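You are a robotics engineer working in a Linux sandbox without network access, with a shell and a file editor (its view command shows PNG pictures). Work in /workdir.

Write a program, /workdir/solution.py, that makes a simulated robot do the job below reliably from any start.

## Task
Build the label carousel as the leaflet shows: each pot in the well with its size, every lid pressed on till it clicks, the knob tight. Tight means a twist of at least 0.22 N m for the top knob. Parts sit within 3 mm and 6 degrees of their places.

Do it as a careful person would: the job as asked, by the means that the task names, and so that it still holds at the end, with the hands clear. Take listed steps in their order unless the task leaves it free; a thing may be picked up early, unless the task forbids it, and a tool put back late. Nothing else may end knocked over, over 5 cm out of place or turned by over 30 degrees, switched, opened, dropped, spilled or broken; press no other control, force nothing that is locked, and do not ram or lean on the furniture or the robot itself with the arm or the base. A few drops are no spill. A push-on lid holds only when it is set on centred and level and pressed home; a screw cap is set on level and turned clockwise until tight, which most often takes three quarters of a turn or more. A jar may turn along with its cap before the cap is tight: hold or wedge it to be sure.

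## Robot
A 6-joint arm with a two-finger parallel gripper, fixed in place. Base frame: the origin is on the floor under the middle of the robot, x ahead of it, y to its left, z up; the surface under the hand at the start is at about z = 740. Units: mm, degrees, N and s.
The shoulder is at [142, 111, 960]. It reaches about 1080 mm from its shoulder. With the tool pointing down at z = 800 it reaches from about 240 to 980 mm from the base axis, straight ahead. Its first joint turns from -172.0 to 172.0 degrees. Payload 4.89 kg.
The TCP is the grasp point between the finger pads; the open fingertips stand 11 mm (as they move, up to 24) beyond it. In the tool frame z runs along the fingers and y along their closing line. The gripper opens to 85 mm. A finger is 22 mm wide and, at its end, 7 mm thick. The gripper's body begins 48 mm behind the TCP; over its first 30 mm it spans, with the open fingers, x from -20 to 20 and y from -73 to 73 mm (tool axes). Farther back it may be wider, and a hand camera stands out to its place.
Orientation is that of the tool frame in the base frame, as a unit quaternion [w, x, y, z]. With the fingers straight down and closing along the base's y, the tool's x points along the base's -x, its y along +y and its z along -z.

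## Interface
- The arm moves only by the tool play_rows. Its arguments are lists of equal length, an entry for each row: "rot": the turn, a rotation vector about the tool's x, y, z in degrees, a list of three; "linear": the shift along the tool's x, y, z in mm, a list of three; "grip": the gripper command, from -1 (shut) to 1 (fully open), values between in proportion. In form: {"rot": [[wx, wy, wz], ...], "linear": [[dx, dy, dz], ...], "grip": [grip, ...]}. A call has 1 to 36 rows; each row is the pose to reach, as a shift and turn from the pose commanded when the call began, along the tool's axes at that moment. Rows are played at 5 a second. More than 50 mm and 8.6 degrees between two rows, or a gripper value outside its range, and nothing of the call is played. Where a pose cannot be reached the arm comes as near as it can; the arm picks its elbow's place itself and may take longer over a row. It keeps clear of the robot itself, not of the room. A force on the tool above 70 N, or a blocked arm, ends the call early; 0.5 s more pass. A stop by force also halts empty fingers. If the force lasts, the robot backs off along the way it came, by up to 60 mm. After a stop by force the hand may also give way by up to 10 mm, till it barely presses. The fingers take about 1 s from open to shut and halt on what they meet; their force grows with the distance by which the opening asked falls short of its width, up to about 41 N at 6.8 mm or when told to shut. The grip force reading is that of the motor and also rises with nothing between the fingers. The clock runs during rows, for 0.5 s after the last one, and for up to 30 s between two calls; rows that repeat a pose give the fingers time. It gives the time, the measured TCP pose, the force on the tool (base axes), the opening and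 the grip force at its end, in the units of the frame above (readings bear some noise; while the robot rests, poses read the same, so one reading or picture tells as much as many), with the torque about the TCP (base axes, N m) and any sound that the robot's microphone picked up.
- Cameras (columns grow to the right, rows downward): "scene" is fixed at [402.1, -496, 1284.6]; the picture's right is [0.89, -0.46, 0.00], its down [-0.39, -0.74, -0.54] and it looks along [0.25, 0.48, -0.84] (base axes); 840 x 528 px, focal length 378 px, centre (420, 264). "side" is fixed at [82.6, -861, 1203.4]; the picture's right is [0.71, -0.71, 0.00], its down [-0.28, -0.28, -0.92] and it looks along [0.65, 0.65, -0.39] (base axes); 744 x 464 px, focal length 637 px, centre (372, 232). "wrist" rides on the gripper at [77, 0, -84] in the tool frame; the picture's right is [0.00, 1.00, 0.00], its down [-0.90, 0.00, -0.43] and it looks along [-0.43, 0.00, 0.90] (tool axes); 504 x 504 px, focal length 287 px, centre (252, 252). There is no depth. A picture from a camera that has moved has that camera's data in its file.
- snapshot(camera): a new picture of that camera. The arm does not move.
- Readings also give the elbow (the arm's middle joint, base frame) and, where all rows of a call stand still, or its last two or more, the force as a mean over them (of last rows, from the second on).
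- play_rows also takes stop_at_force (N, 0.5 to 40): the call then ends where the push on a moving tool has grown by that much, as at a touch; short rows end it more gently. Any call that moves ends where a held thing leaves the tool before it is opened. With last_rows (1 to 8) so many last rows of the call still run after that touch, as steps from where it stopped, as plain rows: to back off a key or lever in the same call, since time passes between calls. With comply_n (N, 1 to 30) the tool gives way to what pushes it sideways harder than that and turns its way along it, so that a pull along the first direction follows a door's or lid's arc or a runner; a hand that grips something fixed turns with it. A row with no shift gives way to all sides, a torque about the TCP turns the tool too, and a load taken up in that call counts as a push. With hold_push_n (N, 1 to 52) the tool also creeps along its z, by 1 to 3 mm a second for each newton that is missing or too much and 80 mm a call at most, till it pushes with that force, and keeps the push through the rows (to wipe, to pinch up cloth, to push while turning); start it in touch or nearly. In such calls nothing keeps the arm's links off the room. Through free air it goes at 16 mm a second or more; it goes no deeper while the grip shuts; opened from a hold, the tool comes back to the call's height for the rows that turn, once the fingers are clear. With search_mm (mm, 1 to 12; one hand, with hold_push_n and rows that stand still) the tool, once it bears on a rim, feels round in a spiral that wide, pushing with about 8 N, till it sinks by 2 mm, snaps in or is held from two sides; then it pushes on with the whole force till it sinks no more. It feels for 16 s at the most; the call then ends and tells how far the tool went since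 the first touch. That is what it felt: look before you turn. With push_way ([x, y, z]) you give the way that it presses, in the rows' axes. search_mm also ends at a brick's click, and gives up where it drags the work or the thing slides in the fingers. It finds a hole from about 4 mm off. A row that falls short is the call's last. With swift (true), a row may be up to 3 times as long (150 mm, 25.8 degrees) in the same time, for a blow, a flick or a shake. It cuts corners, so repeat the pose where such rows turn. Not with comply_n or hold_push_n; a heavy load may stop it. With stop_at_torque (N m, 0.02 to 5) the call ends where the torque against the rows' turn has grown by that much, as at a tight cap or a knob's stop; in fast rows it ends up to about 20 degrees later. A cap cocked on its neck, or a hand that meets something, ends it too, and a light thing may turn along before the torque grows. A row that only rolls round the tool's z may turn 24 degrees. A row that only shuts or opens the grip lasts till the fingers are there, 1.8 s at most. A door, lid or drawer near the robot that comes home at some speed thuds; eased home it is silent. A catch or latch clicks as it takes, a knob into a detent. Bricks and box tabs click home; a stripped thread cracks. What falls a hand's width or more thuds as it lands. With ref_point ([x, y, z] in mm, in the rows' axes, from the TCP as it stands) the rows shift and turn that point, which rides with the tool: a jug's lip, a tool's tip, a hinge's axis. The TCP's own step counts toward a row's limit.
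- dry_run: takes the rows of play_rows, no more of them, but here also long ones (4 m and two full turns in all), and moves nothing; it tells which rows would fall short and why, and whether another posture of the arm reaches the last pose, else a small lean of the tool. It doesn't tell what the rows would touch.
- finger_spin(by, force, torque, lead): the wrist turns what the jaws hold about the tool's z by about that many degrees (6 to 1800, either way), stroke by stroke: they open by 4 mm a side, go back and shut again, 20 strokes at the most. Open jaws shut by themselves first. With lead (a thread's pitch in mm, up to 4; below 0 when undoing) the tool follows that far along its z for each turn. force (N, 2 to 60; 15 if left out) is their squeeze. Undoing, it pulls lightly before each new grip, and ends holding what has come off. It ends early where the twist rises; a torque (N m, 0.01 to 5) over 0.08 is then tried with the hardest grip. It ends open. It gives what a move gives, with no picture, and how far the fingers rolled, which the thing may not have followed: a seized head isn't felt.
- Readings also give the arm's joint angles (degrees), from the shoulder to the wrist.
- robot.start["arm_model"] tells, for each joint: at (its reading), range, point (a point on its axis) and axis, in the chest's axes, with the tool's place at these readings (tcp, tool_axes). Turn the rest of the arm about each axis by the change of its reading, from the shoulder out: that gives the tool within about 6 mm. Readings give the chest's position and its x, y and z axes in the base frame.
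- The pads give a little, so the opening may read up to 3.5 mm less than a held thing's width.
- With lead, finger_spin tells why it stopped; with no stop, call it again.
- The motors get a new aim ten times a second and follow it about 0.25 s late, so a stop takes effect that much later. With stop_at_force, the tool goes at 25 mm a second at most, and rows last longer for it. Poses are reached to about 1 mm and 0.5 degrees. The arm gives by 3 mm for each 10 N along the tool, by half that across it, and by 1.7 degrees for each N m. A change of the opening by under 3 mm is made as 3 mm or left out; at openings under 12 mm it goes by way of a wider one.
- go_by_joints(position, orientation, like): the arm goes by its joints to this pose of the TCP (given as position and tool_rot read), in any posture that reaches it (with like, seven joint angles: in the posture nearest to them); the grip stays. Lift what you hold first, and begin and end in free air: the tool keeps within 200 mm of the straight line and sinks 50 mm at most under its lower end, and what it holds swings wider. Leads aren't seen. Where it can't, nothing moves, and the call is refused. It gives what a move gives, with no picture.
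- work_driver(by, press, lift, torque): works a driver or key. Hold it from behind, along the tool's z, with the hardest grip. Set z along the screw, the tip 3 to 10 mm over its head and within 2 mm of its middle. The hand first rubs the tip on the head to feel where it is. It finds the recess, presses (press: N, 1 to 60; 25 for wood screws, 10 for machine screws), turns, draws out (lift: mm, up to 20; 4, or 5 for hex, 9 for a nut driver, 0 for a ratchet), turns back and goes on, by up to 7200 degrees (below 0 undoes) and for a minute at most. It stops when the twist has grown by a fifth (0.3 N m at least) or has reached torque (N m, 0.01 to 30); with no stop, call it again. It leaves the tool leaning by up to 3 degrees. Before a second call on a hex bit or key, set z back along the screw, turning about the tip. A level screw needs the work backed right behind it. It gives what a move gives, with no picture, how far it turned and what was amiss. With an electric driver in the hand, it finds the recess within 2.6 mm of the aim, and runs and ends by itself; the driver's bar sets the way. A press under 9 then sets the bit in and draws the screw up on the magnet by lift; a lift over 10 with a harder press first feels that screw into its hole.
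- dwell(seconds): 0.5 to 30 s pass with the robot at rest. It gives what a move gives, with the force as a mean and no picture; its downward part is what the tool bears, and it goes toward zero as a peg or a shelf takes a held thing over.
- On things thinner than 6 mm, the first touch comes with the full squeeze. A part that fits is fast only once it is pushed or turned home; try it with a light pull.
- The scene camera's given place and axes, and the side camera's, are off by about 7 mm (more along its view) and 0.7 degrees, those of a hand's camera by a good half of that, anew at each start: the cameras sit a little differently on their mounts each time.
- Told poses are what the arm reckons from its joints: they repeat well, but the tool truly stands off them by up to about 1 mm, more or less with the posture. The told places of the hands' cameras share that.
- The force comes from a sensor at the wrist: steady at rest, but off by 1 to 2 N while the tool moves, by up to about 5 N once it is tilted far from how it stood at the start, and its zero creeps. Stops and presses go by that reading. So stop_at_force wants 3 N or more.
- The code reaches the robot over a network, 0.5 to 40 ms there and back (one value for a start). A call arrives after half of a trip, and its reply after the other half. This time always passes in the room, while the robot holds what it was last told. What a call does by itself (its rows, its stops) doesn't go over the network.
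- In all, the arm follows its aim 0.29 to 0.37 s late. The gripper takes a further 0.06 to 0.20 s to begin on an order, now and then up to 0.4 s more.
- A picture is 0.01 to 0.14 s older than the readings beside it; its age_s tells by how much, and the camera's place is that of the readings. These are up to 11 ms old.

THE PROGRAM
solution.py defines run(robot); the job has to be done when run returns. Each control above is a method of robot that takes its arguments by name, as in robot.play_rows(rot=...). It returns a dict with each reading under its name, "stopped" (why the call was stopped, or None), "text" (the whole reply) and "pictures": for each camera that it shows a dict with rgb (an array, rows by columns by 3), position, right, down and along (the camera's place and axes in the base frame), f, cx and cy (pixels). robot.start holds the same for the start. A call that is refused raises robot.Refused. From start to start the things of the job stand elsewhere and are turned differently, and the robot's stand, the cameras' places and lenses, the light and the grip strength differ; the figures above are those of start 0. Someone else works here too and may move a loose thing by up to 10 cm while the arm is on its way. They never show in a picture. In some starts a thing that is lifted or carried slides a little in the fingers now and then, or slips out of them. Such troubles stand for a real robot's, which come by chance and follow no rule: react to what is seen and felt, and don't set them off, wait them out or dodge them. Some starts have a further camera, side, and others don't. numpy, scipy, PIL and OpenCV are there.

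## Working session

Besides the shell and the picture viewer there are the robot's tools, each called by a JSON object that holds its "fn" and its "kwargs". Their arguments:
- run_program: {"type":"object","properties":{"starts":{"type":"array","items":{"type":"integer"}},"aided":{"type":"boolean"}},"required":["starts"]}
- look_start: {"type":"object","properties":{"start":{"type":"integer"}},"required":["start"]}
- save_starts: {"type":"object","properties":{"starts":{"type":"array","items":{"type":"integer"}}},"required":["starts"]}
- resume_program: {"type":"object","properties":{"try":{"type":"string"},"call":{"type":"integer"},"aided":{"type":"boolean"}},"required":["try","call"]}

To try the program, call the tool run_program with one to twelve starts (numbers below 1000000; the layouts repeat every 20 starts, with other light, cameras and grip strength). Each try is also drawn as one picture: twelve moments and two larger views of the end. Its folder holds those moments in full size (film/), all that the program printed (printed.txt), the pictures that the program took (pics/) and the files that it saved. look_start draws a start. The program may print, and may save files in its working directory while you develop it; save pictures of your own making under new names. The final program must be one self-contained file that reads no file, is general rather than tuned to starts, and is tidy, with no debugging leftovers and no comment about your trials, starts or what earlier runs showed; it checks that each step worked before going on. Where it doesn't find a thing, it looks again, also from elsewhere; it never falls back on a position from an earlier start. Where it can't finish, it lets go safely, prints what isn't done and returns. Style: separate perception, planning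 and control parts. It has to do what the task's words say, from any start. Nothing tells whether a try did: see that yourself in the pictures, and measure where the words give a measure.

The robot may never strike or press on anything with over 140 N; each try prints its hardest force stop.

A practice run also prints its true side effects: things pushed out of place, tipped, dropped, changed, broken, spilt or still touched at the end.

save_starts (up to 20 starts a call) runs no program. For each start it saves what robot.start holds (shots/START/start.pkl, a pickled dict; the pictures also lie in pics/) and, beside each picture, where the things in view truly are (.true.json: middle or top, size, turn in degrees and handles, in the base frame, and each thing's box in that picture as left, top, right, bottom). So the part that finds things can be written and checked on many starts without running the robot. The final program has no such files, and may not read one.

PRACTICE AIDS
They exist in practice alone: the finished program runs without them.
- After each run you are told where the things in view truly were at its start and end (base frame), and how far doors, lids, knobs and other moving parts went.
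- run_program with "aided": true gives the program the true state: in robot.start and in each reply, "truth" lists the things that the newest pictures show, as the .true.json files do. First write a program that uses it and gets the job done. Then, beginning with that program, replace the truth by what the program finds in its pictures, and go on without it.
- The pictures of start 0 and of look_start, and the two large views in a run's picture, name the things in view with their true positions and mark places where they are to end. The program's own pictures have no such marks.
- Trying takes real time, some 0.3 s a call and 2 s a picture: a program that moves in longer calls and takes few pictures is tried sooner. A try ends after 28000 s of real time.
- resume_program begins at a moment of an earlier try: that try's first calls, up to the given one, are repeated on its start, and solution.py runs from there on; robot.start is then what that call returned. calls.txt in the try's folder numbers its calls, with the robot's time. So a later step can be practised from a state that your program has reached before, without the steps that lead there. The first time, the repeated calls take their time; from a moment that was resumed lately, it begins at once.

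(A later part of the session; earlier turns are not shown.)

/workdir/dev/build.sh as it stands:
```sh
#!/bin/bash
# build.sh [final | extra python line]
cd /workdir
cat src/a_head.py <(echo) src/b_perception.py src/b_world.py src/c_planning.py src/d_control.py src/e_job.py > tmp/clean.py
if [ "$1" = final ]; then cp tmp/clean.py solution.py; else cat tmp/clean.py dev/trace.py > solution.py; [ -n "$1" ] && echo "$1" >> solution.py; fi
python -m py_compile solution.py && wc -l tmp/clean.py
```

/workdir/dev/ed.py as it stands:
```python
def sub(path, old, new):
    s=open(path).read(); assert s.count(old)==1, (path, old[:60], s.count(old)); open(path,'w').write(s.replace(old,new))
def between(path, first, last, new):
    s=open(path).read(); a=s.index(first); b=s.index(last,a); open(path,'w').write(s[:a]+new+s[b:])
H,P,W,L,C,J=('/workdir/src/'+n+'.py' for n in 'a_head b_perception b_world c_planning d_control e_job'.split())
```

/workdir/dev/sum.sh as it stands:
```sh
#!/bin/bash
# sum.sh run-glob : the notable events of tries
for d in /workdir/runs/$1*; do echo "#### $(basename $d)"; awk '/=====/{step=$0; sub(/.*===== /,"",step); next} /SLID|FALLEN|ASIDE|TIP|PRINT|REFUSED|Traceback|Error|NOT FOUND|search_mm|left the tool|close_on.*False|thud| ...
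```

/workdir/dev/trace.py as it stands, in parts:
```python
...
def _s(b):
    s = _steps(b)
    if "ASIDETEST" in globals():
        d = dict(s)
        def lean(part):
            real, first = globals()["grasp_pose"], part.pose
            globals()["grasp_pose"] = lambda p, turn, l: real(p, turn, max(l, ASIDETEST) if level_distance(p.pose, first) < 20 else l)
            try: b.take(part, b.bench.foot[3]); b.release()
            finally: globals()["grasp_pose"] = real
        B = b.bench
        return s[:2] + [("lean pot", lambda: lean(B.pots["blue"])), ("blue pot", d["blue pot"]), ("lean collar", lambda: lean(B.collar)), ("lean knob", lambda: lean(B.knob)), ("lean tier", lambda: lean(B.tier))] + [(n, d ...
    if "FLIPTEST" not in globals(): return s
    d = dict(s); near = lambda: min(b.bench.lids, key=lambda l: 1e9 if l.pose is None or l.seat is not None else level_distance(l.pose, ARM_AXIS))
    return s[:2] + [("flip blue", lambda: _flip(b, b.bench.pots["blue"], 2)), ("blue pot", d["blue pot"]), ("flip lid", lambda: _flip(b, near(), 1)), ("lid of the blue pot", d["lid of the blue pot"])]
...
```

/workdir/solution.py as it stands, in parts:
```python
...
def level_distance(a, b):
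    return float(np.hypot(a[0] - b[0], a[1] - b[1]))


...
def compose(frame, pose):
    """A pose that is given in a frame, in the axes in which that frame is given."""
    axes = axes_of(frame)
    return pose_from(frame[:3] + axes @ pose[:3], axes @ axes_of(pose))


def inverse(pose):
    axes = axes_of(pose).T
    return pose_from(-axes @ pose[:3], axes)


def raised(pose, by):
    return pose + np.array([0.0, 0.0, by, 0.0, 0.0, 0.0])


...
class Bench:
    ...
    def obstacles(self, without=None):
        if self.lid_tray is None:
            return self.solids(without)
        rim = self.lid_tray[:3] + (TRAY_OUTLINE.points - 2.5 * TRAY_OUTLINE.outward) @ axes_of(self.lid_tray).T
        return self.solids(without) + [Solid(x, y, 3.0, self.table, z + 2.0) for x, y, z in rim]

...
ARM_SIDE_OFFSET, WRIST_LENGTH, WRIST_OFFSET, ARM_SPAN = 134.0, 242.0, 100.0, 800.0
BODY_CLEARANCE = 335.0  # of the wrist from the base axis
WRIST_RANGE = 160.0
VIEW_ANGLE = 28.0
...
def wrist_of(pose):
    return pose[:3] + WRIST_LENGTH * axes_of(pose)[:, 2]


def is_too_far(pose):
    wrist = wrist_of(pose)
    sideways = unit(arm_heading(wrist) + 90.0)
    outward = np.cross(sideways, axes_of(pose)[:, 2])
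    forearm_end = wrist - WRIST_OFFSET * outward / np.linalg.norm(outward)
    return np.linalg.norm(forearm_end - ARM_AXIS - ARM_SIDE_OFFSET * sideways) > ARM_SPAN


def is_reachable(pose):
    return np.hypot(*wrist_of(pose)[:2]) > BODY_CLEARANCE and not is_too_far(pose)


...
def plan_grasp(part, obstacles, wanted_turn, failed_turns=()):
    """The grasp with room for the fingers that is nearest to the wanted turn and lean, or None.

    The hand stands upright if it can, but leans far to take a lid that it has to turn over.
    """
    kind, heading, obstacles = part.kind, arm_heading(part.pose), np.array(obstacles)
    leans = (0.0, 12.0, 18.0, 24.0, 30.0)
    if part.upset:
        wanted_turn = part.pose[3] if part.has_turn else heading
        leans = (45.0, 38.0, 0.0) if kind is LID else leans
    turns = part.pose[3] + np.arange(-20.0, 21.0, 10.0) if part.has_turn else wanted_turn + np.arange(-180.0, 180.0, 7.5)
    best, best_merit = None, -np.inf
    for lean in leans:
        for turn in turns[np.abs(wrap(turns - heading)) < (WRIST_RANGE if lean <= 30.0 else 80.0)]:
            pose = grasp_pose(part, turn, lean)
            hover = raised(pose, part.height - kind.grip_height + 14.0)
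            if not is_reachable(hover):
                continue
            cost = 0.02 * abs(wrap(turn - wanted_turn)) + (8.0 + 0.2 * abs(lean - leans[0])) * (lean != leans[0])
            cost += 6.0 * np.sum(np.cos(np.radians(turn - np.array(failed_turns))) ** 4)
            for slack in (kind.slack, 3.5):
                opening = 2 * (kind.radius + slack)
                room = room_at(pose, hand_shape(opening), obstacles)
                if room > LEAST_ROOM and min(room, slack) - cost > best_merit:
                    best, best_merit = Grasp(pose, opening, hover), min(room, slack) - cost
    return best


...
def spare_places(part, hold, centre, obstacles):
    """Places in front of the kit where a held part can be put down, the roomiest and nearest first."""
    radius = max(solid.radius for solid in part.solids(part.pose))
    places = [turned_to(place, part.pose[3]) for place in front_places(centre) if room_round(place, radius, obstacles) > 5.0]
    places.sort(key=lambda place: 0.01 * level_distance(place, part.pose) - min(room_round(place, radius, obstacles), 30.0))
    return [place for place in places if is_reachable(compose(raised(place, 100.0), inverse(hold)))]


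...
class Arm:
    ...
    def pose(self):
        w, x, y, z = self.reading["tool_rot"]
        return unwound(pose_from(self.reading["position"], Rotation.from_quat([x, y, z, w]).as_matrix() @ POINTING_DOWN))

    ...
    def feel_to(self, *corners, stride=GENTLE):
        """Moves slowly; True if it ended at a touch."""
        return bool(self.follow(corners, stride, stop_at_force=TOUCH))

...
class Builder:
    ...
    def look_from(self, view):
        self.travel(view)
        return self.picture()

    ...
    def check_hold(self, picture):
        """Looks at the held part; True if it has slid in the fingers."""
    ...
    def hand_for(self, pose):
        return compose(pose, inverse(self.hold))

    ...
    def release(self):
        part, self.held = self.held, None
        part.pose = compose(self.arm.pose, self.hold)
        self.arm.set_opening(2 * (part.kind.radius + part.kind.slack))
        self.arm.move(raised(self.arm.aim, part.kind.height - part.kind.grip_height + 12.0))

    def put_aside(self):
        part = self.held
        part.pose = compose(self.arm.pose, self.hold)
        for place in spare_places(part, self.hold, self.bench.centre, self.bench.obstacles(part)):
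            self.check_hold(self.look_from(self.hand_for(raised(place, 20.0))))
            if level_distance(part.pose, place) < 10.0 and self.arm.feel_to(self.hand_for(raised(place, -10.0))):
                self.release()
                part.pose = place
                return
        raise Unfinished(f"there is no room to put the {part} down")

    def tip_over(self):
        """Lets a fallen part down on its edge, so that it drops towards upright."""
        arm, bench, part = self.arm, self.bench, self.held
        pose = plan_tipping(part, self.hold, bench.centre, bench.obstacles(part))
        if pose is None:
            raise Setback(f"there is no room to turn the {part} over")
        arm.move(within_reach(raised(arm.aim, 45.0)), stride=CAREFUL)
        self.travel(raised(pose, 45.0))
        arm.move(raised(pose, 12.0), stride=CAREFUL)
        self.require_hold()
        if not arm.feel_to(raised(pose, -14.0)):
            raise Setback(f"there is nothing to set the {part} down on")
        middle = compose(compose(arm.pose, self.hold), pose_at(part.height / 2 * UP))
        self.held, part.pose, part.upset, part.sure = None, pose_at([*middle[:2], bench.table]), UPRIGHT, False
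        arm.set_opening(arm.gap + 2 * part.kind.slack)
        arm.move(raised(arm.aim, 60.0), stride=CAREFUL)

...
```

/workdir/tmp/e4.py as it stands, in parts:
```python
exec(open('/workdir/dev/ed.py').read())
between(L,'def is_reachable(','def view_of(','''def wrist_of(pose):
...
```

```bash
cd /workdir; dev/sum.sh 029 200 | grep -v find_plate; grep -c "out of reach" runs/029*/log.txt; dev/build.sh 'FLIPTEST=1'
```

```text
#### 029_start27
lean pot: [ 29   55.4] spare_places ASIDE blue pot -> [array([354.8, 310.5]), array([472.6, 344.1]), array([553.9, 329.9])] (0.0s)
lean collar: [ 68  115.2] spare_places ASIDE collar -> [array([472.6, 344.1]), array([553.9, 329.9]), array([354.8, 310.5])] (0.0s)
lean knob: [ 89  147.0] spare_places ASIDE knob -> [array([354.8, 310.5]), array([553.9, 329.9])] (0.0s)
lean tier: [111  181.8] spare_places ASIDE tier -> [] (0.0s)
lean tier: [111  181.8] PRINT Stopped: there is no room to put the tier down. Not done: lean tier, upper tier, collar, knob.
lean tier: [111  181.8] spare_places ASIDE tier -> [] (0.0s)
lean tier: [111  181.8] PRINT The hand could not withdraw: there is no room to put the tier down.

clock 181.8 calls 111 cpu 17
#### 029_start34
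lean pot: [ 33   56.8] spare_places ASIDE blue pot -> [array([ 358.5, -277.6]), array([ 385.7, -397.1]), array([ 367.2, -477.5])] (0.0s)
lean collar: [ 72  112.9] spare_places ASIDE collar -> [array([ 385.7, -397.1]), array([ 367.2, -477.5]), array([ 358.5, -277.6])] (0.0s)
lean knob: [ 93  142.0] spare_places ASIDE knob -> [array([ 358.5, -277.6]), array([ 367.2, -477.5])] (0.0s)
lean knob: [ 96  148.1] check_hold SLID hold [ -5.9  -0.7 -30.7   0.    0.1  18.7] (0.0s)
lean tier: [115  174.0] spare_places ASIDE tier -> [] (0.0s)
lean tier: [115  174.0] PRINT Stopped: there is no room to put the tier down. Not done: lean tier, upper tier, collar, knob.
lean tier: [115  174.0] spare_places ASIDE tier -> [] (0.0s)
lean tier: [115  174.0] PRINT The hand could not withdraw: there is no room to put the tier down.

clock 174.0 calls 115 cpu 18
#### 029_start37
lean pot: [ 33   59.0] spare_places ASIDE blue pot -> [array([337.6, 304.6]), array([455.7, 337.2]), array([536.9, 322.4])] (0.0s)
lean collar: [ 72  116.7] spare_places ASIDE collar -> [array([455.7, 337.2]), array([536.9, 322.4]), array([337.6, 304.6])] (0.0s)
lean knob: [ 93  147.4] spare_places ASIDE knob -> [array([337.6, 304.6]), array([536.9, 322.4])] (0.0s)
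lean knob: [ 96  153.4] check_hold SLID hold [-11.3  -0.6 -21.   -0.    0.1  10.9] (0.0s)
lean tier: [115  179.4] spare_places ASIDE tier -> [] (0.0s)
lean tier: [115  179.4] PRINT Stopped: there is no room to put the tier down. Not done: lean tier, upper tier, collar, knob.
lean tier: [115  179.4] spare_places ASIDE tier -> [] (0.0s)
lean tier: [115  179.4] PRINT The hand could not withdraw: there is no room to put the tier down.

clock 179.4 calls 115 cpu 18
#### 029_start38
lean pot: [ 33   59.5] spare_places ASIDE blue pot -> [array([450.8, -72.6]), array([ 430.2, -193.5]), array([ 459.6, -312.5]), array([ 442.5, -393.2])] (0.0s)
lean collar: [ 72  117.9] spare_places ASIDE collar -> [array([ 459.6, -312.5]), array([ 442.5, -393.2]), array([ 430.2, -193.5]), array([450.8, -72.6])] (0.0s)
lean knob: [ 93  148.1] spare_places ASIDE knob -> [array([450.8, -72.6]), array([ 430.2, -193.5]), array([ 442.5, -393.2])] (0.0s)
lean tier: [114  179.9] spare_places ASIDE tier -> [array([ 430.2, -193.5])] (0.0s)
lean tier: [115  182.1]   play n17  [ 822.4 -184.   939.6    2.9    1.2  -24. ] F [0.8, 0.2, -0.4] Tz 0.02 gap 14.8 0.0 stopped in row 7: the held thing left the tool; the commanded pose is now the me
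lean tier: [115  182.1] PRINT lean tier: the move was stopped (stopped in row 7: the held thing left the tool; the commanded pose is now the measured one)
lean tier: [124  193.6] spare_places ASIDE tier -> [array([ 430.2, -193.5])] (0.0s)
lean tier: [127  202.1] check_hold SLID hold [-14.1  -0.4 -40.9  -0.4  -0.   22.7] (0.0s)
knob: [195  468.2] PRINT The carousel is built.
0.5 
clock 469.6 calls 196 cpu 20
runs/029_start27/log.txt:0
runs/029_start34/log.txt:0
runs/029_start37/log.txt:1
runs/029_start38/log.txt:0
1572 tmp/clean.py
```

{"fn": "run_program", "kwargs": {"starts": [37,34]}}

```text
start 37: the program ran to its end; ended at 310 s after 158 calls; force stops 0; side effects: none; picture: runs/030_start37/film.png
truly, at the start (base frame, mm): carousel foot middle [330.0, 487.0, 804.0], turned 3.0 degrees; upper tier middle [329.0, 719.0, 762.0], turned -1.0 degrees; label pot middle [87.0, 529.0, 762.0], turned -18.0 degrees; label pot middle [170.0, 450.0, 762.0], turned 15.0 degrees; label pot middle [4.0, 608.0, 762.0], turned 1.0 degrees; label pot middle [6.0, 448.0, 762.0], turned -17.0 degrees; label pot middle [86.0, 609.0, 762.0], turned -3.0 degrees; label pot middle [88.0, 449.0, 762.0], turned 16.0 degrees; label pot middle [169.0, 530.0, 762.0], turned -15.0 degrees; label pot middle [5.0, 528.0, 762.0], turned 23.0 degrees; collar middle [493.0, 475.0, 748.0], turned 0.0 degrees; pot lid middle [575.0, 475.0, 749.0], turned -90.0 degrees; pot lid middle [657.0, 475.0, 749.0], turned -90.0 degrees; pot lid middle [493.0, 555.0, 749.0], turned -90.0 degrees; pot lid middle [575.0, 555.0, 749.0], turned -90.0 degrees; pot lid middle [657.0, 555.0, 749.0], turned -90.0 degrees
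truly, at the end (base frame, mm): carousel foot middle [330.0, 487.0, 804.0], turned 3.0 degrees; upper tier middle [329.0, 719.0, 762.0], turned -1.0 degrees; label pot middle [87.0, 529.0, 762.0], turned -18.0 degrees; label pot middle [170.0, 450.0, 762.0], turned 15.0 degrees; label pot middle [368.0, 530.0, 772.0], turned -40.0 degrees; label pot middle [6.0, 448.0, 762.0], turned -17.0 degrees; label pot middle [86.0, 609.0, 762.0], turned -3.0 degrees; label pot middle [88.0, 449.0, 762.0], turned 16.0 degrees; label pot middle [169.0, 530.0, 762.0], turned -15.0 degrees; label pot middle [5.0, 528.0, 762.0], turned 23.0 degrees; collar middle [493.0, 475.0, 748.0], turned 0.0 degrees; pot lid middle [368.0, 530.0, 788.0], turned -118.0 degrees; pot lid middle [657.0, 475.0, 749.0], turned -90.0 degrees; pot lid middle [493.0, 555.0, 749.0], turned -90.0 degrees; pot lid middle [575.0, 555.0, 749.0], turned -90.0 degrees; pot lid middle [657.0, 555.0, 749.0], turned -90.0 degrees
The carousel is built.
clock 309.8 calls 158 cpu 42

start 34: the program ran to its end; ended at 325 s after 171 calls; force stops 0; side effects: none; picture: runs/030_start34/film.png
truly, at the start (base frame, mm): carousel foot middle [558.0, -279.0, 804.0], turned -89.0 degrees; upper tier middle [789.0, -285.0, 762.0], turned -84.0 degrees; label pot middle [605.0, -35.0, 762.0], turned -109.0 degrees; label pot middle [525.0, -117.0, 762.0], turned -75.0 degrees; label pot middle [685.0, 47.0, 762.0], turned -90.0 degrees; label pot middle [525.0, 47.0, 762.0], turned -108.0 degrees; label pot middle [685.0, -35.0, 762.0], turned -94.0 degrees; label pot middle [525.0, -35.0, 762.0], turned -75.0 degrees; label pot middle [605.0, -117.0, 762.0], turned -106.0 degrees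; label pot middle [605.0, 47.0, 762.0], turned -67.0 degrees; collar middle [525.0, -443.0, 748.0], turned -90.0 degrees; pot lid middle [525.0, -525.0, 749.0], turned 180.0 degrees; pot lid middle [525.0, -607.0, 749.0], turned 180.0 degrees; pot lid middle [605.0, -443.0, 749.0], turned 180.0 degrees; pot lid middle [605.0, -525.0, 749.0], turned 180.0 degrees; pot lid middle [605.0, -607.0, 749.0], turned 180.0 degrees
truly, at the end (base frame, mm): carousel foot middle [558.0, -279.0, 804.0], turned -89.0 degrees; upper tier middle [789.0, -285.0, 762.0], turned -84.0 degrees; label pot middle [605.0, -35.0, 762.0], turned -109.0 degrees; label pot middle [525.0, -117.0, 762.0], turned -75.0 degrees; label pot middle [599.0, -318.0, 772.0], turned -132.0 degrees; label pot middle [525.0, 47.0, 762.0], turned -108.0 degrees; label pot middle [685.0, -35.0, 762.0], turned -94.0 degrees; label pot middle [525.0, -35.0, 762.0], turned -75.0 degrees; label pot middle [605.0, -117.0, 762.0], turned -106.0 degrees; label pot middle [605.0, 47.0, 762.0], turned -67.0 degrees; collar middle [525.0, -443.0, 748.0], turned -90.0 degrees; pot lid middle [599.0, -318.0, 788.0], turned 156.0 degrees; pot lid middle [525.0, -607.0, 749.0], turned -180.0 degrees; pot lid middle [605.0, -443.0, 749.0], turned -180.0 degrees; pot lid middle [605.0, -525.0, 749.0], turned -180.0 degrees; pot lid middle [605.0, -607.0, 749.0], turned -180.0 degrees
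lid of the blue pot: the move was stopped (stopped in row 3: the held thing left the tool; the commanded pose is now the measured one)
The carousel is built.
clock 325.0 calls 171 cpu 50
```

```bash
cd /workdir; dev/sum.sh 030 200 | grep -v find_plate; grep -c "out of reach" runs/030*/log.txt
```

```text
#### 030_start34
flip blue: [ 33   56.4] plan_tipping TIP blue pot upset 0.0 hold [  0.3  -0.8 -38.5   0.   -0.2   0. ] -> [ 372.4 -409.1  779.1 -140.8   39.2  -48. ] (0.0s)
flip blue: [ 43   78.6] search_fallen blue pot NOT FOUND wide (5.8s)
flip blue: [ 45   87.5] search_fallen FALLEN blue pot upset 90.0 [ 375.2 -409.7  739.3   42.     0.     0. ] (5.7s)
flip blue: [ 50  101.5] plan_tipping TIP blue pot upset 90.0 hold [ -0.3  -1.3 -37.4  -0.   -0.1  -0.2] -> [ 376.5 -406.3  775.6 -140.8   39.2  -48. ] (0.0s)
blue pot: [ 59  118.9] search_fallen FALLEN blue pot upset 180.0 [ 372.4 -405.2  738.1    0.    -1.1    0.2] (6.1s)
blue pot: [ 64  132.9] plan_tipping TIP blue pot upset 180.0 hold [ -0.4  -0.6 -38.2   0.    0.5   0.8] -> [ 372.3 -409.   778.6 -140.8   39.2  -48. ] (0.0s)
blue pot: [ 73  152.0] search_fallen FALLEN blue pot upset 90.0 [ 368.9 -411.   737.7  218.3    0.     0. ] (6.4s)
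blue pot: [ 78  168.5] plan_tipping TIP blue pot upset 90.0 hold [ -0.7  -1.2 -37.6  -0.   -0.1  -0.1] -> [ 376.2 -406.4  775.3 -140.8   39.2  -48. ] (0.0s)
flip lid: [110  220.6] plan_tipping TIP lid upset 0.0 hold [-12.4  -0.8 -23.4  -0.   -0.2  45.1] -> [ 369.4 -411.5  765.4 -140.8   44.3  -54.2] (0.0s)
lid of the blue pot: [120  241.2] search_fallen FALLEN lid upset 180.0 [ 372.  -410.2  742.     0.     0.1   -2.6] (5.3s)
lid of the blue pot: [128  256.9] plan_tipping TIP lid upset 180.0 hold [-12.3  -1.  -30.1   0.   -0.3  45.2] -> [ 364.7 -415.6  767.8 -140.8   44.3  -54.2] (0.0s)
lid of the blue pot: [129  257.9]   play n4  [ 368.5 -400.3  812.2  -67.8  -41.7  -17.3] F [-1.7, -1.4, -0.4] Tz 0.22 gap 44.0 0.0 stopped in row 3: the held thing left the tool; the commanded pose is
lid of the blue pot: [129  257.9] PRINT lid of the blue pot: the move was stopped (stopped in row 3: the held thing left the tool; the commanded pose is now the measured one)
lid of the blue pot: [139  272.7] plan_tipping TIP lid upset 180.0 hold [-12.9  -0.6 -27.   -0.   -0.1  45.1] -> [ 366.5 -413.6  766.2 -140.8   44.3  -54.2] (0.0s)
lid of the blue pot: [170  323.4] PRINT The carousel is built.
1.4 
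clock 325.0 calls 171 cpu 50
#### 030_start37
flip blue: [ 33   57.9] plan_tipping TIP blue pot upset 0.0 hold [  0.6  -0.5 -37.1   0.   -0.1  -0.2] -> [466.8 324.9 778.6 -49.5  47.1  40.3] (0.0s)
flip blue: [ 43   80.7] search_fallen FALLEN blue pot upset 90.0 [468.1 331.8 737.8 132.5   0.    0. ] (5.7s)
flip blue: [ 48   96.8] plan_tipping TIP blue pot upset 90.0 hold [ -0.7  -0.6 -37.5  -0.    0.3  -0.1] -> [464.8 327.7 775.4 -49.5  47.1  40.3] (0.0s)
blue pot: [ 57  114.2] search_fallen FALLEN blue pot upset 180.0 [460.4 326.6 738.1   0.    0.1  -1.2] (5.6s)
blue pot: [ 62  127.9] plan_tipping TIP blue pot upset 180.0 hold [ -0.7  -0.3 -37.8   0.    0.3   0.8] -> [467.5 324.1 778.1 -49.5  47.1  40.3] (0.0s)
blue pot: [ 71  147.4] search_fallen FALLEN blue pot upset 90.0 [470.8 325.4 737.  309.4   0.    0. ] (5.8s)
blue pot: [ 77  164.2] plan_tipping TIP blue pot upset 90.0 hold [ -0.5  -0.4 -38.1  -0.    0.2   0.3] -> [464.9 327.2 776.  -49.5  47.1  40.3] (0.0s)
flip lid: [108  217.2] plan_tipping TIP lid upset 0.0 hold [-10.4  -0.2 -24.5   0.    0.1  44.9] -> [470.2 320.6 767.7 -49.5  53.2  45.5] (0.0s)
lid of the blue pot: [118  238.5] search_fallen FALLEN lid upset 180.0 [469.7 323.4 740.5   0.    3.2   0.3] (5.8s)
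lid of the blue pot: [126  255.3] plan_tipping TIP lid upset 180.0 hold [-10.5  -0.1 -24.7  -0.    0.1  45. ] -> [470.3 320.4 767.7 -49.5  53.2  45.5] (0.0s)
lid of the blue pot: [157  308.0] PRINT The carousel is built.
1.8 
clock 309.8 calls 158 cpu 42
runs/030_start34/log.txt:2
runs/030_start37/log.txt:1
```

```bash
cd /workdir; grep -n -B6 -A14 "left the tool" runs/029_start38/log.txt | cut -c1-210 | head -40; grep -h "out of reach" runs/030*/log.txt | cut -c1-280
```

```text
232-[113  179.9]   play n1  [ 822.2 -184.5  783.8    2.9    1.2  -24. ] F [0.89, -0.09, 0.66] Tz 0.06 gap 26.5 44.0
233-[114  179.9]   snap wrist
234-[114  179.9] fit <close_on> pics[114] [ 826.6 -184.6  739.6    2.4    0.     0. ] d[ 0.  -0.9  0.  -0.1  0.   0. ] s0.57 (0.0s)
235-[114  179.9] fit <pose_in_hand> pics[114] [-13.6  -0.3 -42.8  -0.2   0.1  24.9] d[ 0.3  0.1 -0.8  0.2  0.   0.9] s0.59 (0.0s)
236-[114  179.9] close_on tier True hold [-13.9  -0.3 -42.   -0.4   0.   24. ] (0.1s)
237-[114  179.9] spare_places ASIDE tier -> [array([ 430.2, -193.5])] (0.0s)
238:[115  182.1]   play n17  [ 822.4 -184.   939.6    2.9    1.2  -24. ] F [0.8, 0.2, -0.4] Tz 0.02 gap 14.8 0.0 stopped in row 7: the held thing left the tool; the commanded pose is now the measured one
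239:[115  182.1] PRINT lean tier: the move was stopped (stopped in row 7: the held thing left the tool; the commanded pose is now the measured one)
240-[116  184.6]   play n9  [ 549.7 -193.8  909.8    1.7   -0.2   -0. ] F [-0.21, -0.01, 0.31] Tz 0.01 gap 85.2 0.1
241-[117  184.6]   snap wrist
242-[117  184.6] fit <track_carousel> pics[117] [ 607.7 -192.8  739.6    1.6    0.     0. ] d[-0.2 -0.2  0.  -0.   0.   0. ] s0.81 (0.0s)
243-[118  187.0]   play n8  [ 779.8 -186.   889.4    1.7   -0.2   -0. ] F [0.69, 0.11, 0.58] Tz 0.01 gap 85.2 0.1
244-[119  187.0]   snap wrist
245-[119  187.0] update unsure:  (0.1s)
246-[119  187.0] plan_grasp tier at [ 821.2 -186.   739.6    1.9    0.     0. ] -> [ 817.1 -186.2  783.7    1.9    0.8  -24. ] open 45.0 room 83.5 (0.0s)
247-[120  189.0]   play n6  [ 816.6 -185.9  823.4    2.     0.9  -24. ] F [0.76, 0.06, 0.6] Tz 0.08 gap 45.2 0.0
248-[121  189.0]   snap wrist
249-[121  189.0] fit <measure> pics[119, 121] [ 821.2 -185.9  739.8    1.9    0.2   -0. ] d[-0.1  0.1  0.2 -0.   0.2 -0. ] s0.80 (0.0s)
250-[121  189.0] fit <measure> pics[119, 121] [ 821.3 -185.9  739.6    1.8    0.     0. ] d[ 0.1 -0.   0.  -0.1  0.   0. ] s0.79 (0.0s)
251-[121  189.0] fit <measure> pics[121] [ 821.4 -185.8  739.6    1.6    0.     0. ] d[ 0.1  0.1  0.  -0.2  0.   0. ] s0.72 (0.0s)
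252-[122  192.2]   play n12 {'stop_at_force': 4.0} [ 817.7 -185.8  783.6    2.     1.   -24. ] F [0.55, 0.32, 0.29] Tz 0.03 gap 45.2 0.1
253-[123  193.6]   play n1  [ 817.6 -185.8  783.6    2.     0.9  -24. ] F [0.54, 0.36, 0.49] Tz 0.01 gap 26.5 43.9
[126  255.2]   play n9 {'stop_at_force': 4.0} [ 368.5 -400.4  768.7  -67.9  -41.5  -17.1] F [-2.0, -1.7, 1.0] Tz 0.27 gap 64.4 0.1 out of reach, approached as far as the arm can: row 7 (row 7: the arm would meet the robot's body; short by 4.0 mm and 0.0 degrees)
[137  271.5]   play n9 {'stop_at_force': 4.0} [ 371.1 -407.3  767.9  -67.9  -41.7  -17. ] F [-1.5, -1.1, 0.1] Tz 0.21 gap 63.2 0.1 out of reach, approached as far as the arm can: row 7 (row 7: the arm would meet the robot's body; short by 3.0 mm and 0.0 degrees)
[ 25   48.5]   play n7  [ 32.1 374.5 970.4  93.7   0.2   0.1] F [0.2, -0.2, 0.7] Tz 0.01 gap 85.2 0.1 out of reach, approached as far as the arm can: row 5 (row 5: the arm would meet the robot's body; short by 24.0 mm and 0.0 degrees)
```

```bash
cd /workdir; cat > tmp/e5.py <<'EOF'
exec(open('/workdir/dev/ed.py').read())
sub(L,'''    return np.hypot(*wrist_of(pose)[:2]) > BODY_CLEARANCE and not is_too_far(pose)
''','''    x, y, z = wrist_of(pose)
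    return np.hypot(x, y) > BODY_RADIUS + 0.8 * max(BODY_TOP - z, 0.0) and not is_too_far(pose)
''')
sub(L,'''BODY_CLEARANCE = 335.0  # of the wrist from the base axis
''','''BODY_RADIUS, BODY_TOP = 335.0, 1000.0  # of the cone round the robot's body that the wrist keeps out of
''')
sub(L,'''            if not is_reachable(hover):
''','''            if not (is_reachable(pose) and is_reachable(hover)):
''')
sub(L,'''    return [place for place in places if is_reachable(compose(raised(place, 100.0), inverse(hold)))]
''','''    return [place for place in places if is_reachable(compose(place, inverse(hold)))]
''')
between(J,'    def put_aside(','    def tip_over(','''    def put_aside(self):
        """Puts the held part down in front of the kit, or else on whatever is under it."""
        part = self.held
        part.pose = compose(self.arm.pose, self.hold)
        for place in spare_places(part, self.hold, self.bench.centre, self.bench.obstacles(part)):
            self.check_hold(self.look_from(self.hand_for(raised(place, 20.0))))
            if level_distance(part.pose, place) < 10.0:
                break
        self.arm.feel_to(raised(self.arm.aim, self.bench.table - 10.0 - part.pose[2]))
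        self.release()

''')
EOF
python tmp/e5.py; dev/build.sh 'ASIDETEST=24.0'; sed -i 's/("lean collar", lambda: lean(B.collar)), ("lean knob", lambda: lean(B.knob)), ("lean tier", lambda: lean(B.tier))\] + \[(n, d\[n\]) for n in ("upper tier", "collar", "knob")\]/("lean tier", lambda: lean(B.tier)), ("upper tier", d["upper tier"]), ("lean collar", lambda: lean(B.collar)), ("collar", d["collar"])]/' dev/trace.py; dev/build.sh 'ASIDETEST=30.0'; grep -n "lean tier" solution.py | cut -c1-100
```

```text
1573 tmp/clean.py
1573 tmp/clean.py
1666:        return s[:2] + [("lean pot", lambda: lean(B.pots["blue"])), ("blue pot", d["blue pot"])
```

{"fn": "run_program", "kwargs": {"starts": [37,27,34]}}

```text
start 37: the program ran to its end; ended at 216 s after 141 calls; force stops 0; side effects: none; picture: runs/031_start37/film.png
truly, at the start (base frame, mm): carousel foot middle [330.0, 487.0, 804.0], turned 3.0 degrees; upper tier middle [329.0, 719.0, 762.0], turned -1.0 degrees; label pot middle [87.0, 529.0, 762.0], turned -18.0 degrees; label pot middle [170.0, 450.0, 762.0], turned 15.0 degrees; label pot middle [4.0, 608.0, 762.0], turned 1.0 degrees; label pot middle [6.0, 448.0, 762.0], turned -17.0 degrees; label pot middle [86.0, 609.0, 762.0], turned -3.0 degrees; label pot middle [88.0, 449.0, 762.0], turned 16.0 degrees; label pot middle [169.0, 530.0, 762.0], turned -15.0 degrees; label pot middle [5.0, 528.0, 762.0], turned 23.0 degrees; collar middle [493.0, 475.0, 748.0], turned 0.0 degrees; pot lid middle [575.0, 475.0, 749.0], turned -90.0 degrees; pot lid middle [657.0, 475.0, 749.0], turned -90.0 degrees; pot lid middle [493.0, 555.0, 749.0], turned -90.0 degrees; pot lid middle [575.0, 555.0, 749.0], turned -90.0 degrees; pot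 lid middle [657.0, 555.0, 749.0], turned -90.0 degrees
truly, at the end (base frame, mm): carousel foot middle [330.0, 487.0, 804.0], turned 3.0 degrees; upper tier middle [330.0, 488.0, 828.0], turned 3.0 degrees; label pot middle [87.0, 529.0, 762.0], turned -18.0 degrees; label pot middle [170.0, 450.0, 762.0], turned 15.0 degrees; label pot middle [368.0, 529.0, 772.0], turned 0.0 degrees; label pot middle [6.0, 448.0, 762.0], turned -17.0 degrees; label pot middle [86.0, 609.0, 762.0], turned -3.0 degrees; label pot middle [88.0, 449.0, 762.0], turned 16.0 degrees; label pot middle [169.0, 530.0, 762.0], turned -15.0 degrees; label pot middle [5.0, 528.0, 762.0], turned 23.0 degrees; collar middle [330.0, 488.0, 854.0], turned -1.0 degrees; pot lid middle [575.0, 475.0, 749.0], turned -90.0 degrees; pot lid middle [657.0, 475.0, 749.0], turned -90.0 degrees; pot lid middle [493.0, 555.0, 749.0], turned -90.0 degrees; pot lid middle [575.0, 555.0, 749.0], turned -90.0 degrees; pot lid middle [657.0, 555.0, 749.0], turned -90.0 degrees
The carousel is built.
clock 215.8 calls 141 cpu 16

start 27: the program ran to its end; ended at 215 s after 132 calls; force stops 0; side effects: none; picture: runs/031_start27/film.png
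truly, at the start (base frame, mm): carousel foot middle [335.0, 506.0, 804.0], turned 4.0 degrees; upper tier middle [334.0, 726.0, 762.0], turned -6.0 degrees; label pot middle [85.0, 555.0, 762.0], turned -19.0 degrees; label pot middle [167.0, 475.0, 762.0], turned 15.0 degrees; label pot middle [3.0, 635.0, 762.0], turned 0.0 degrees; label pot middle [3.0, 475.0, 762.0], turned -18.0 degrees; label pot middle [85.0, 635.0, 762.0], turned -4.0 degrees; label pot middle [85.0, 475.0, 762.0], turned 15.0 degrees; label pot middle [167.0, 555.0, 762.0], turned -16.0 degrees; label pot middle [3.0, 555.0, 762.0], turned 23.0 degrees; collar middle [493.0, 475.0, 748.0], turned 0.0 degrees; pot lid middle [575.0, 475.0, 749.0], turned -90.0 degrees; pot lid middle [657.0, 475.0, 749.0], turned -90.0 degrees; pot lid middle [493.0, 555.0, 749.0], turned -90.0 degrees; pot lid middle [575.0, 555.0, 749.0], turned -90.0 degrees; pot lid middle [657.0, 555.0, 749.0], turned -90.0 degrees
truly, at the end (base frame, mm): carousel foot middle [335.0, 506.0, 804.0], turned 4.0 degrees; upper tier middle [335.0, 505.0, 828.0], turned 5.0 degrees; label pot middle [85.0, 555.0, 762.0], turned -19.0 degrees; label pot middle [167.0, 475.0, 762.0], turned 15.0 degrees; label pot middle [371.0, 548.0, 772.0], turned 92.0 degrees; label pot middle [3.0, 475.0, 762.0], turned -18.0 degrees; label pot middle [85.0, 635.0, 762.0], turned -4.0 degrees; label pot middle [85.0, 475.0, 762.0], turned 15.0 degrees; label pot middle [167.0, 555.0, 762.0], turned -16.0 degrees; label pot middle [3.0, 555.0, 762.0], turned 23.0 degrees; collar middle [335.0, 506.0, 854.0], turned -1.0 degrees; pot lid middle [575.0, 475.0, 749.0], turned -90.0 degrees; pot lid middle [657.0, 475.0, 749.0],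 turned -90.0 degrees; pot lid middle [493.0, 555.0, 749.0], turned -90.0 degrees; pot lid middle [575.0, 555.0, 749.0], turned -90.0 degrees; pot lid middle [657.0, 555.0, 749.0], turned -90.0 degrees
The carousel is built.
clock 215.2 calls 132 cpu 18

start 34: the program ran to its end; ended at 217 s after 144 calls; force stops 0; side effects: none; picture: runs/031_start34/film.png
truly, at the start (base frame, mm): carousel foot middle [558.0, -279.0, 804.0], turned -89.0 degrees; upper tier middle [789.0, -285.0, 762.0], turned -84.0 degrees; label pot middle [605.0, -35.0, 762.0], turned -109.0 degrees; label pot middle [525.0, -117.0, 762.0], turned -75.0 degrees; label pot middle [685.0, 47.0, 762.0], turned -90.0 degrees; label pot middle [525.0, 47.0, 762.0], turned -108.0 degrees; label pot middle [685.0, -35.0, 762.0], turned -94.0 degrees; label pot middle [525.0, -35.0, 762.0], turned -75.0 degrees; label pot middle [605.0, -117.0, 762.0], turned -106.0 degrees; label pot middle [605.0, 47.0, 762.0], turned -67.0 degrees; collar middle [525.0, -443.0, 748.0], turned -90.0 degrees; pot lid middle [525.0, -525.0, 749.0], turned 180.0 degrees; pot lid middle [525.0, -607.0, 749.0], turned 180.0 degrees; pot lid middle [605.0, -443.0, 749.0], turned 180.0 degrees; pot lid middle [605.0, -525.0, 749.0], turned 180.0 degrees; pot lid middle [605.0, -607.0, 749.0], turned 180.0 degrees
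truly, at the end (base frame, mm): carousel foot middle [558.0, -279.0, 804.0], turned -89.0 degrees; upper tier middle [558.0, -279.0, 828.0], turned -89.0 degrees; label pot middle [605.0, -35.0, 762.0], turned -109.0 degrees; label pot middle [525.0, -117.0, 762.0], turned -75.0 degrees; label pot middle [598.0, -318.0, 772.0], turned -90.0 degrees; label pot middle [525.0, 47.0, 762.0], turned -108.0 degrees; label pot middle [685.0, -35.0, 762.0], turned -94.0 degrees; label pot middle [525.0, -35.0, 762.0], turned -75.0 degrees; label pot middle [605.0, -117.0, 762.0], turned -106.0 degrees; label pot middle [605.0, 47.0, 762.0], turned -67.0 degrees; collar middle [559.0, -279.0, 854.0], turned -90.0 degrees; pot lid middle [525.0, -525.0, 749.0], turned -180.0 degrees; pot lid middle [525.0, -607.0, 749.0], turned -180.0 degrees; pot lid middle [605.0, -443.0, 749.0], turned -180.0 degrees; pot lid middle [605.0, -525.0, 749.0], turned -180.0 degrees; pot lid middle [605.0, -607.0, 749.0], turned -180.0 degrees
The carousel is built.
clock 216.6 calls 144 cpu 18
```

```bash
cd /workdir; dev/sum.sh 031 200 | grep -v find_plate; grep -h "out of reach" runs/031*/log.txt | cut -c1-250
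```

```text
#### 031_start27
lean tier: [ 60  105.8] spare_places ASIDE tier -> [array([354.8, 310.5]), array([553.9, 329.9])] (0.0s)
lean collar: [100  169.3] spare_places ASIDE collar -> [array([472.6, 344.1]), array([553.9, 329.9]), array([354.8, 310.5])] (0.0s)
collar: [131  213.6] PRINT The carousel is built.

clock 215.2 calls 132 cpu 18
#### 031_start34
lean pot: [ 33   56.1] spare_places ASIDE blue pot -> [array([ 358.5, -277.6]), array([ 385.7, -397.1]), array([ 367.2, -477.5])] (0.0s)
lean tier: [ 72  112.5] spare_places ASIDE tier -> [array([ 358.5, -277.6]), array([ 367.2, -477.5]), array([ 385.7, -397.1])] (0.0s)
lean collar: [112  173.4] spare_places ASIDE collar -> [array([ 385.7, -397.1]), array([ 367.2, -477.5]), array([ 358.5, -277.6])] (0.0s)
collar: [143  215.1] PRINT The carousel is built.

clock 216.6 calls 144 cpu 18
#### 031_start37
lean pot: [ 29   52.4] spare_places ASIDE blue pot -> [array([337.6, 304.6]), array([455.7, 337.2]), array([536.9, 322.4])] (0.0s)
lean tier: [ 68  109.5] spare_places ASIDE tier -> [array([536.9, 322.4]), array([337.6, 304.6]), array([455.7, 337.2])] (0.0s)
lean collar: [109  171.4] spare_places ASIDE collar -> [array([455.7, 337.2]), array([536.9, 322.4]), array([337.6, 304.6])] (0.0s)
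collar: [140  214.2] PRINT The carousel is built.

clock 215.8 calls 141 cpu 16
```

```bash
cd /workdir; cp -r src tmp/src_v031; dev/build.sh
```

```text
1573 tmp/clean.py
```

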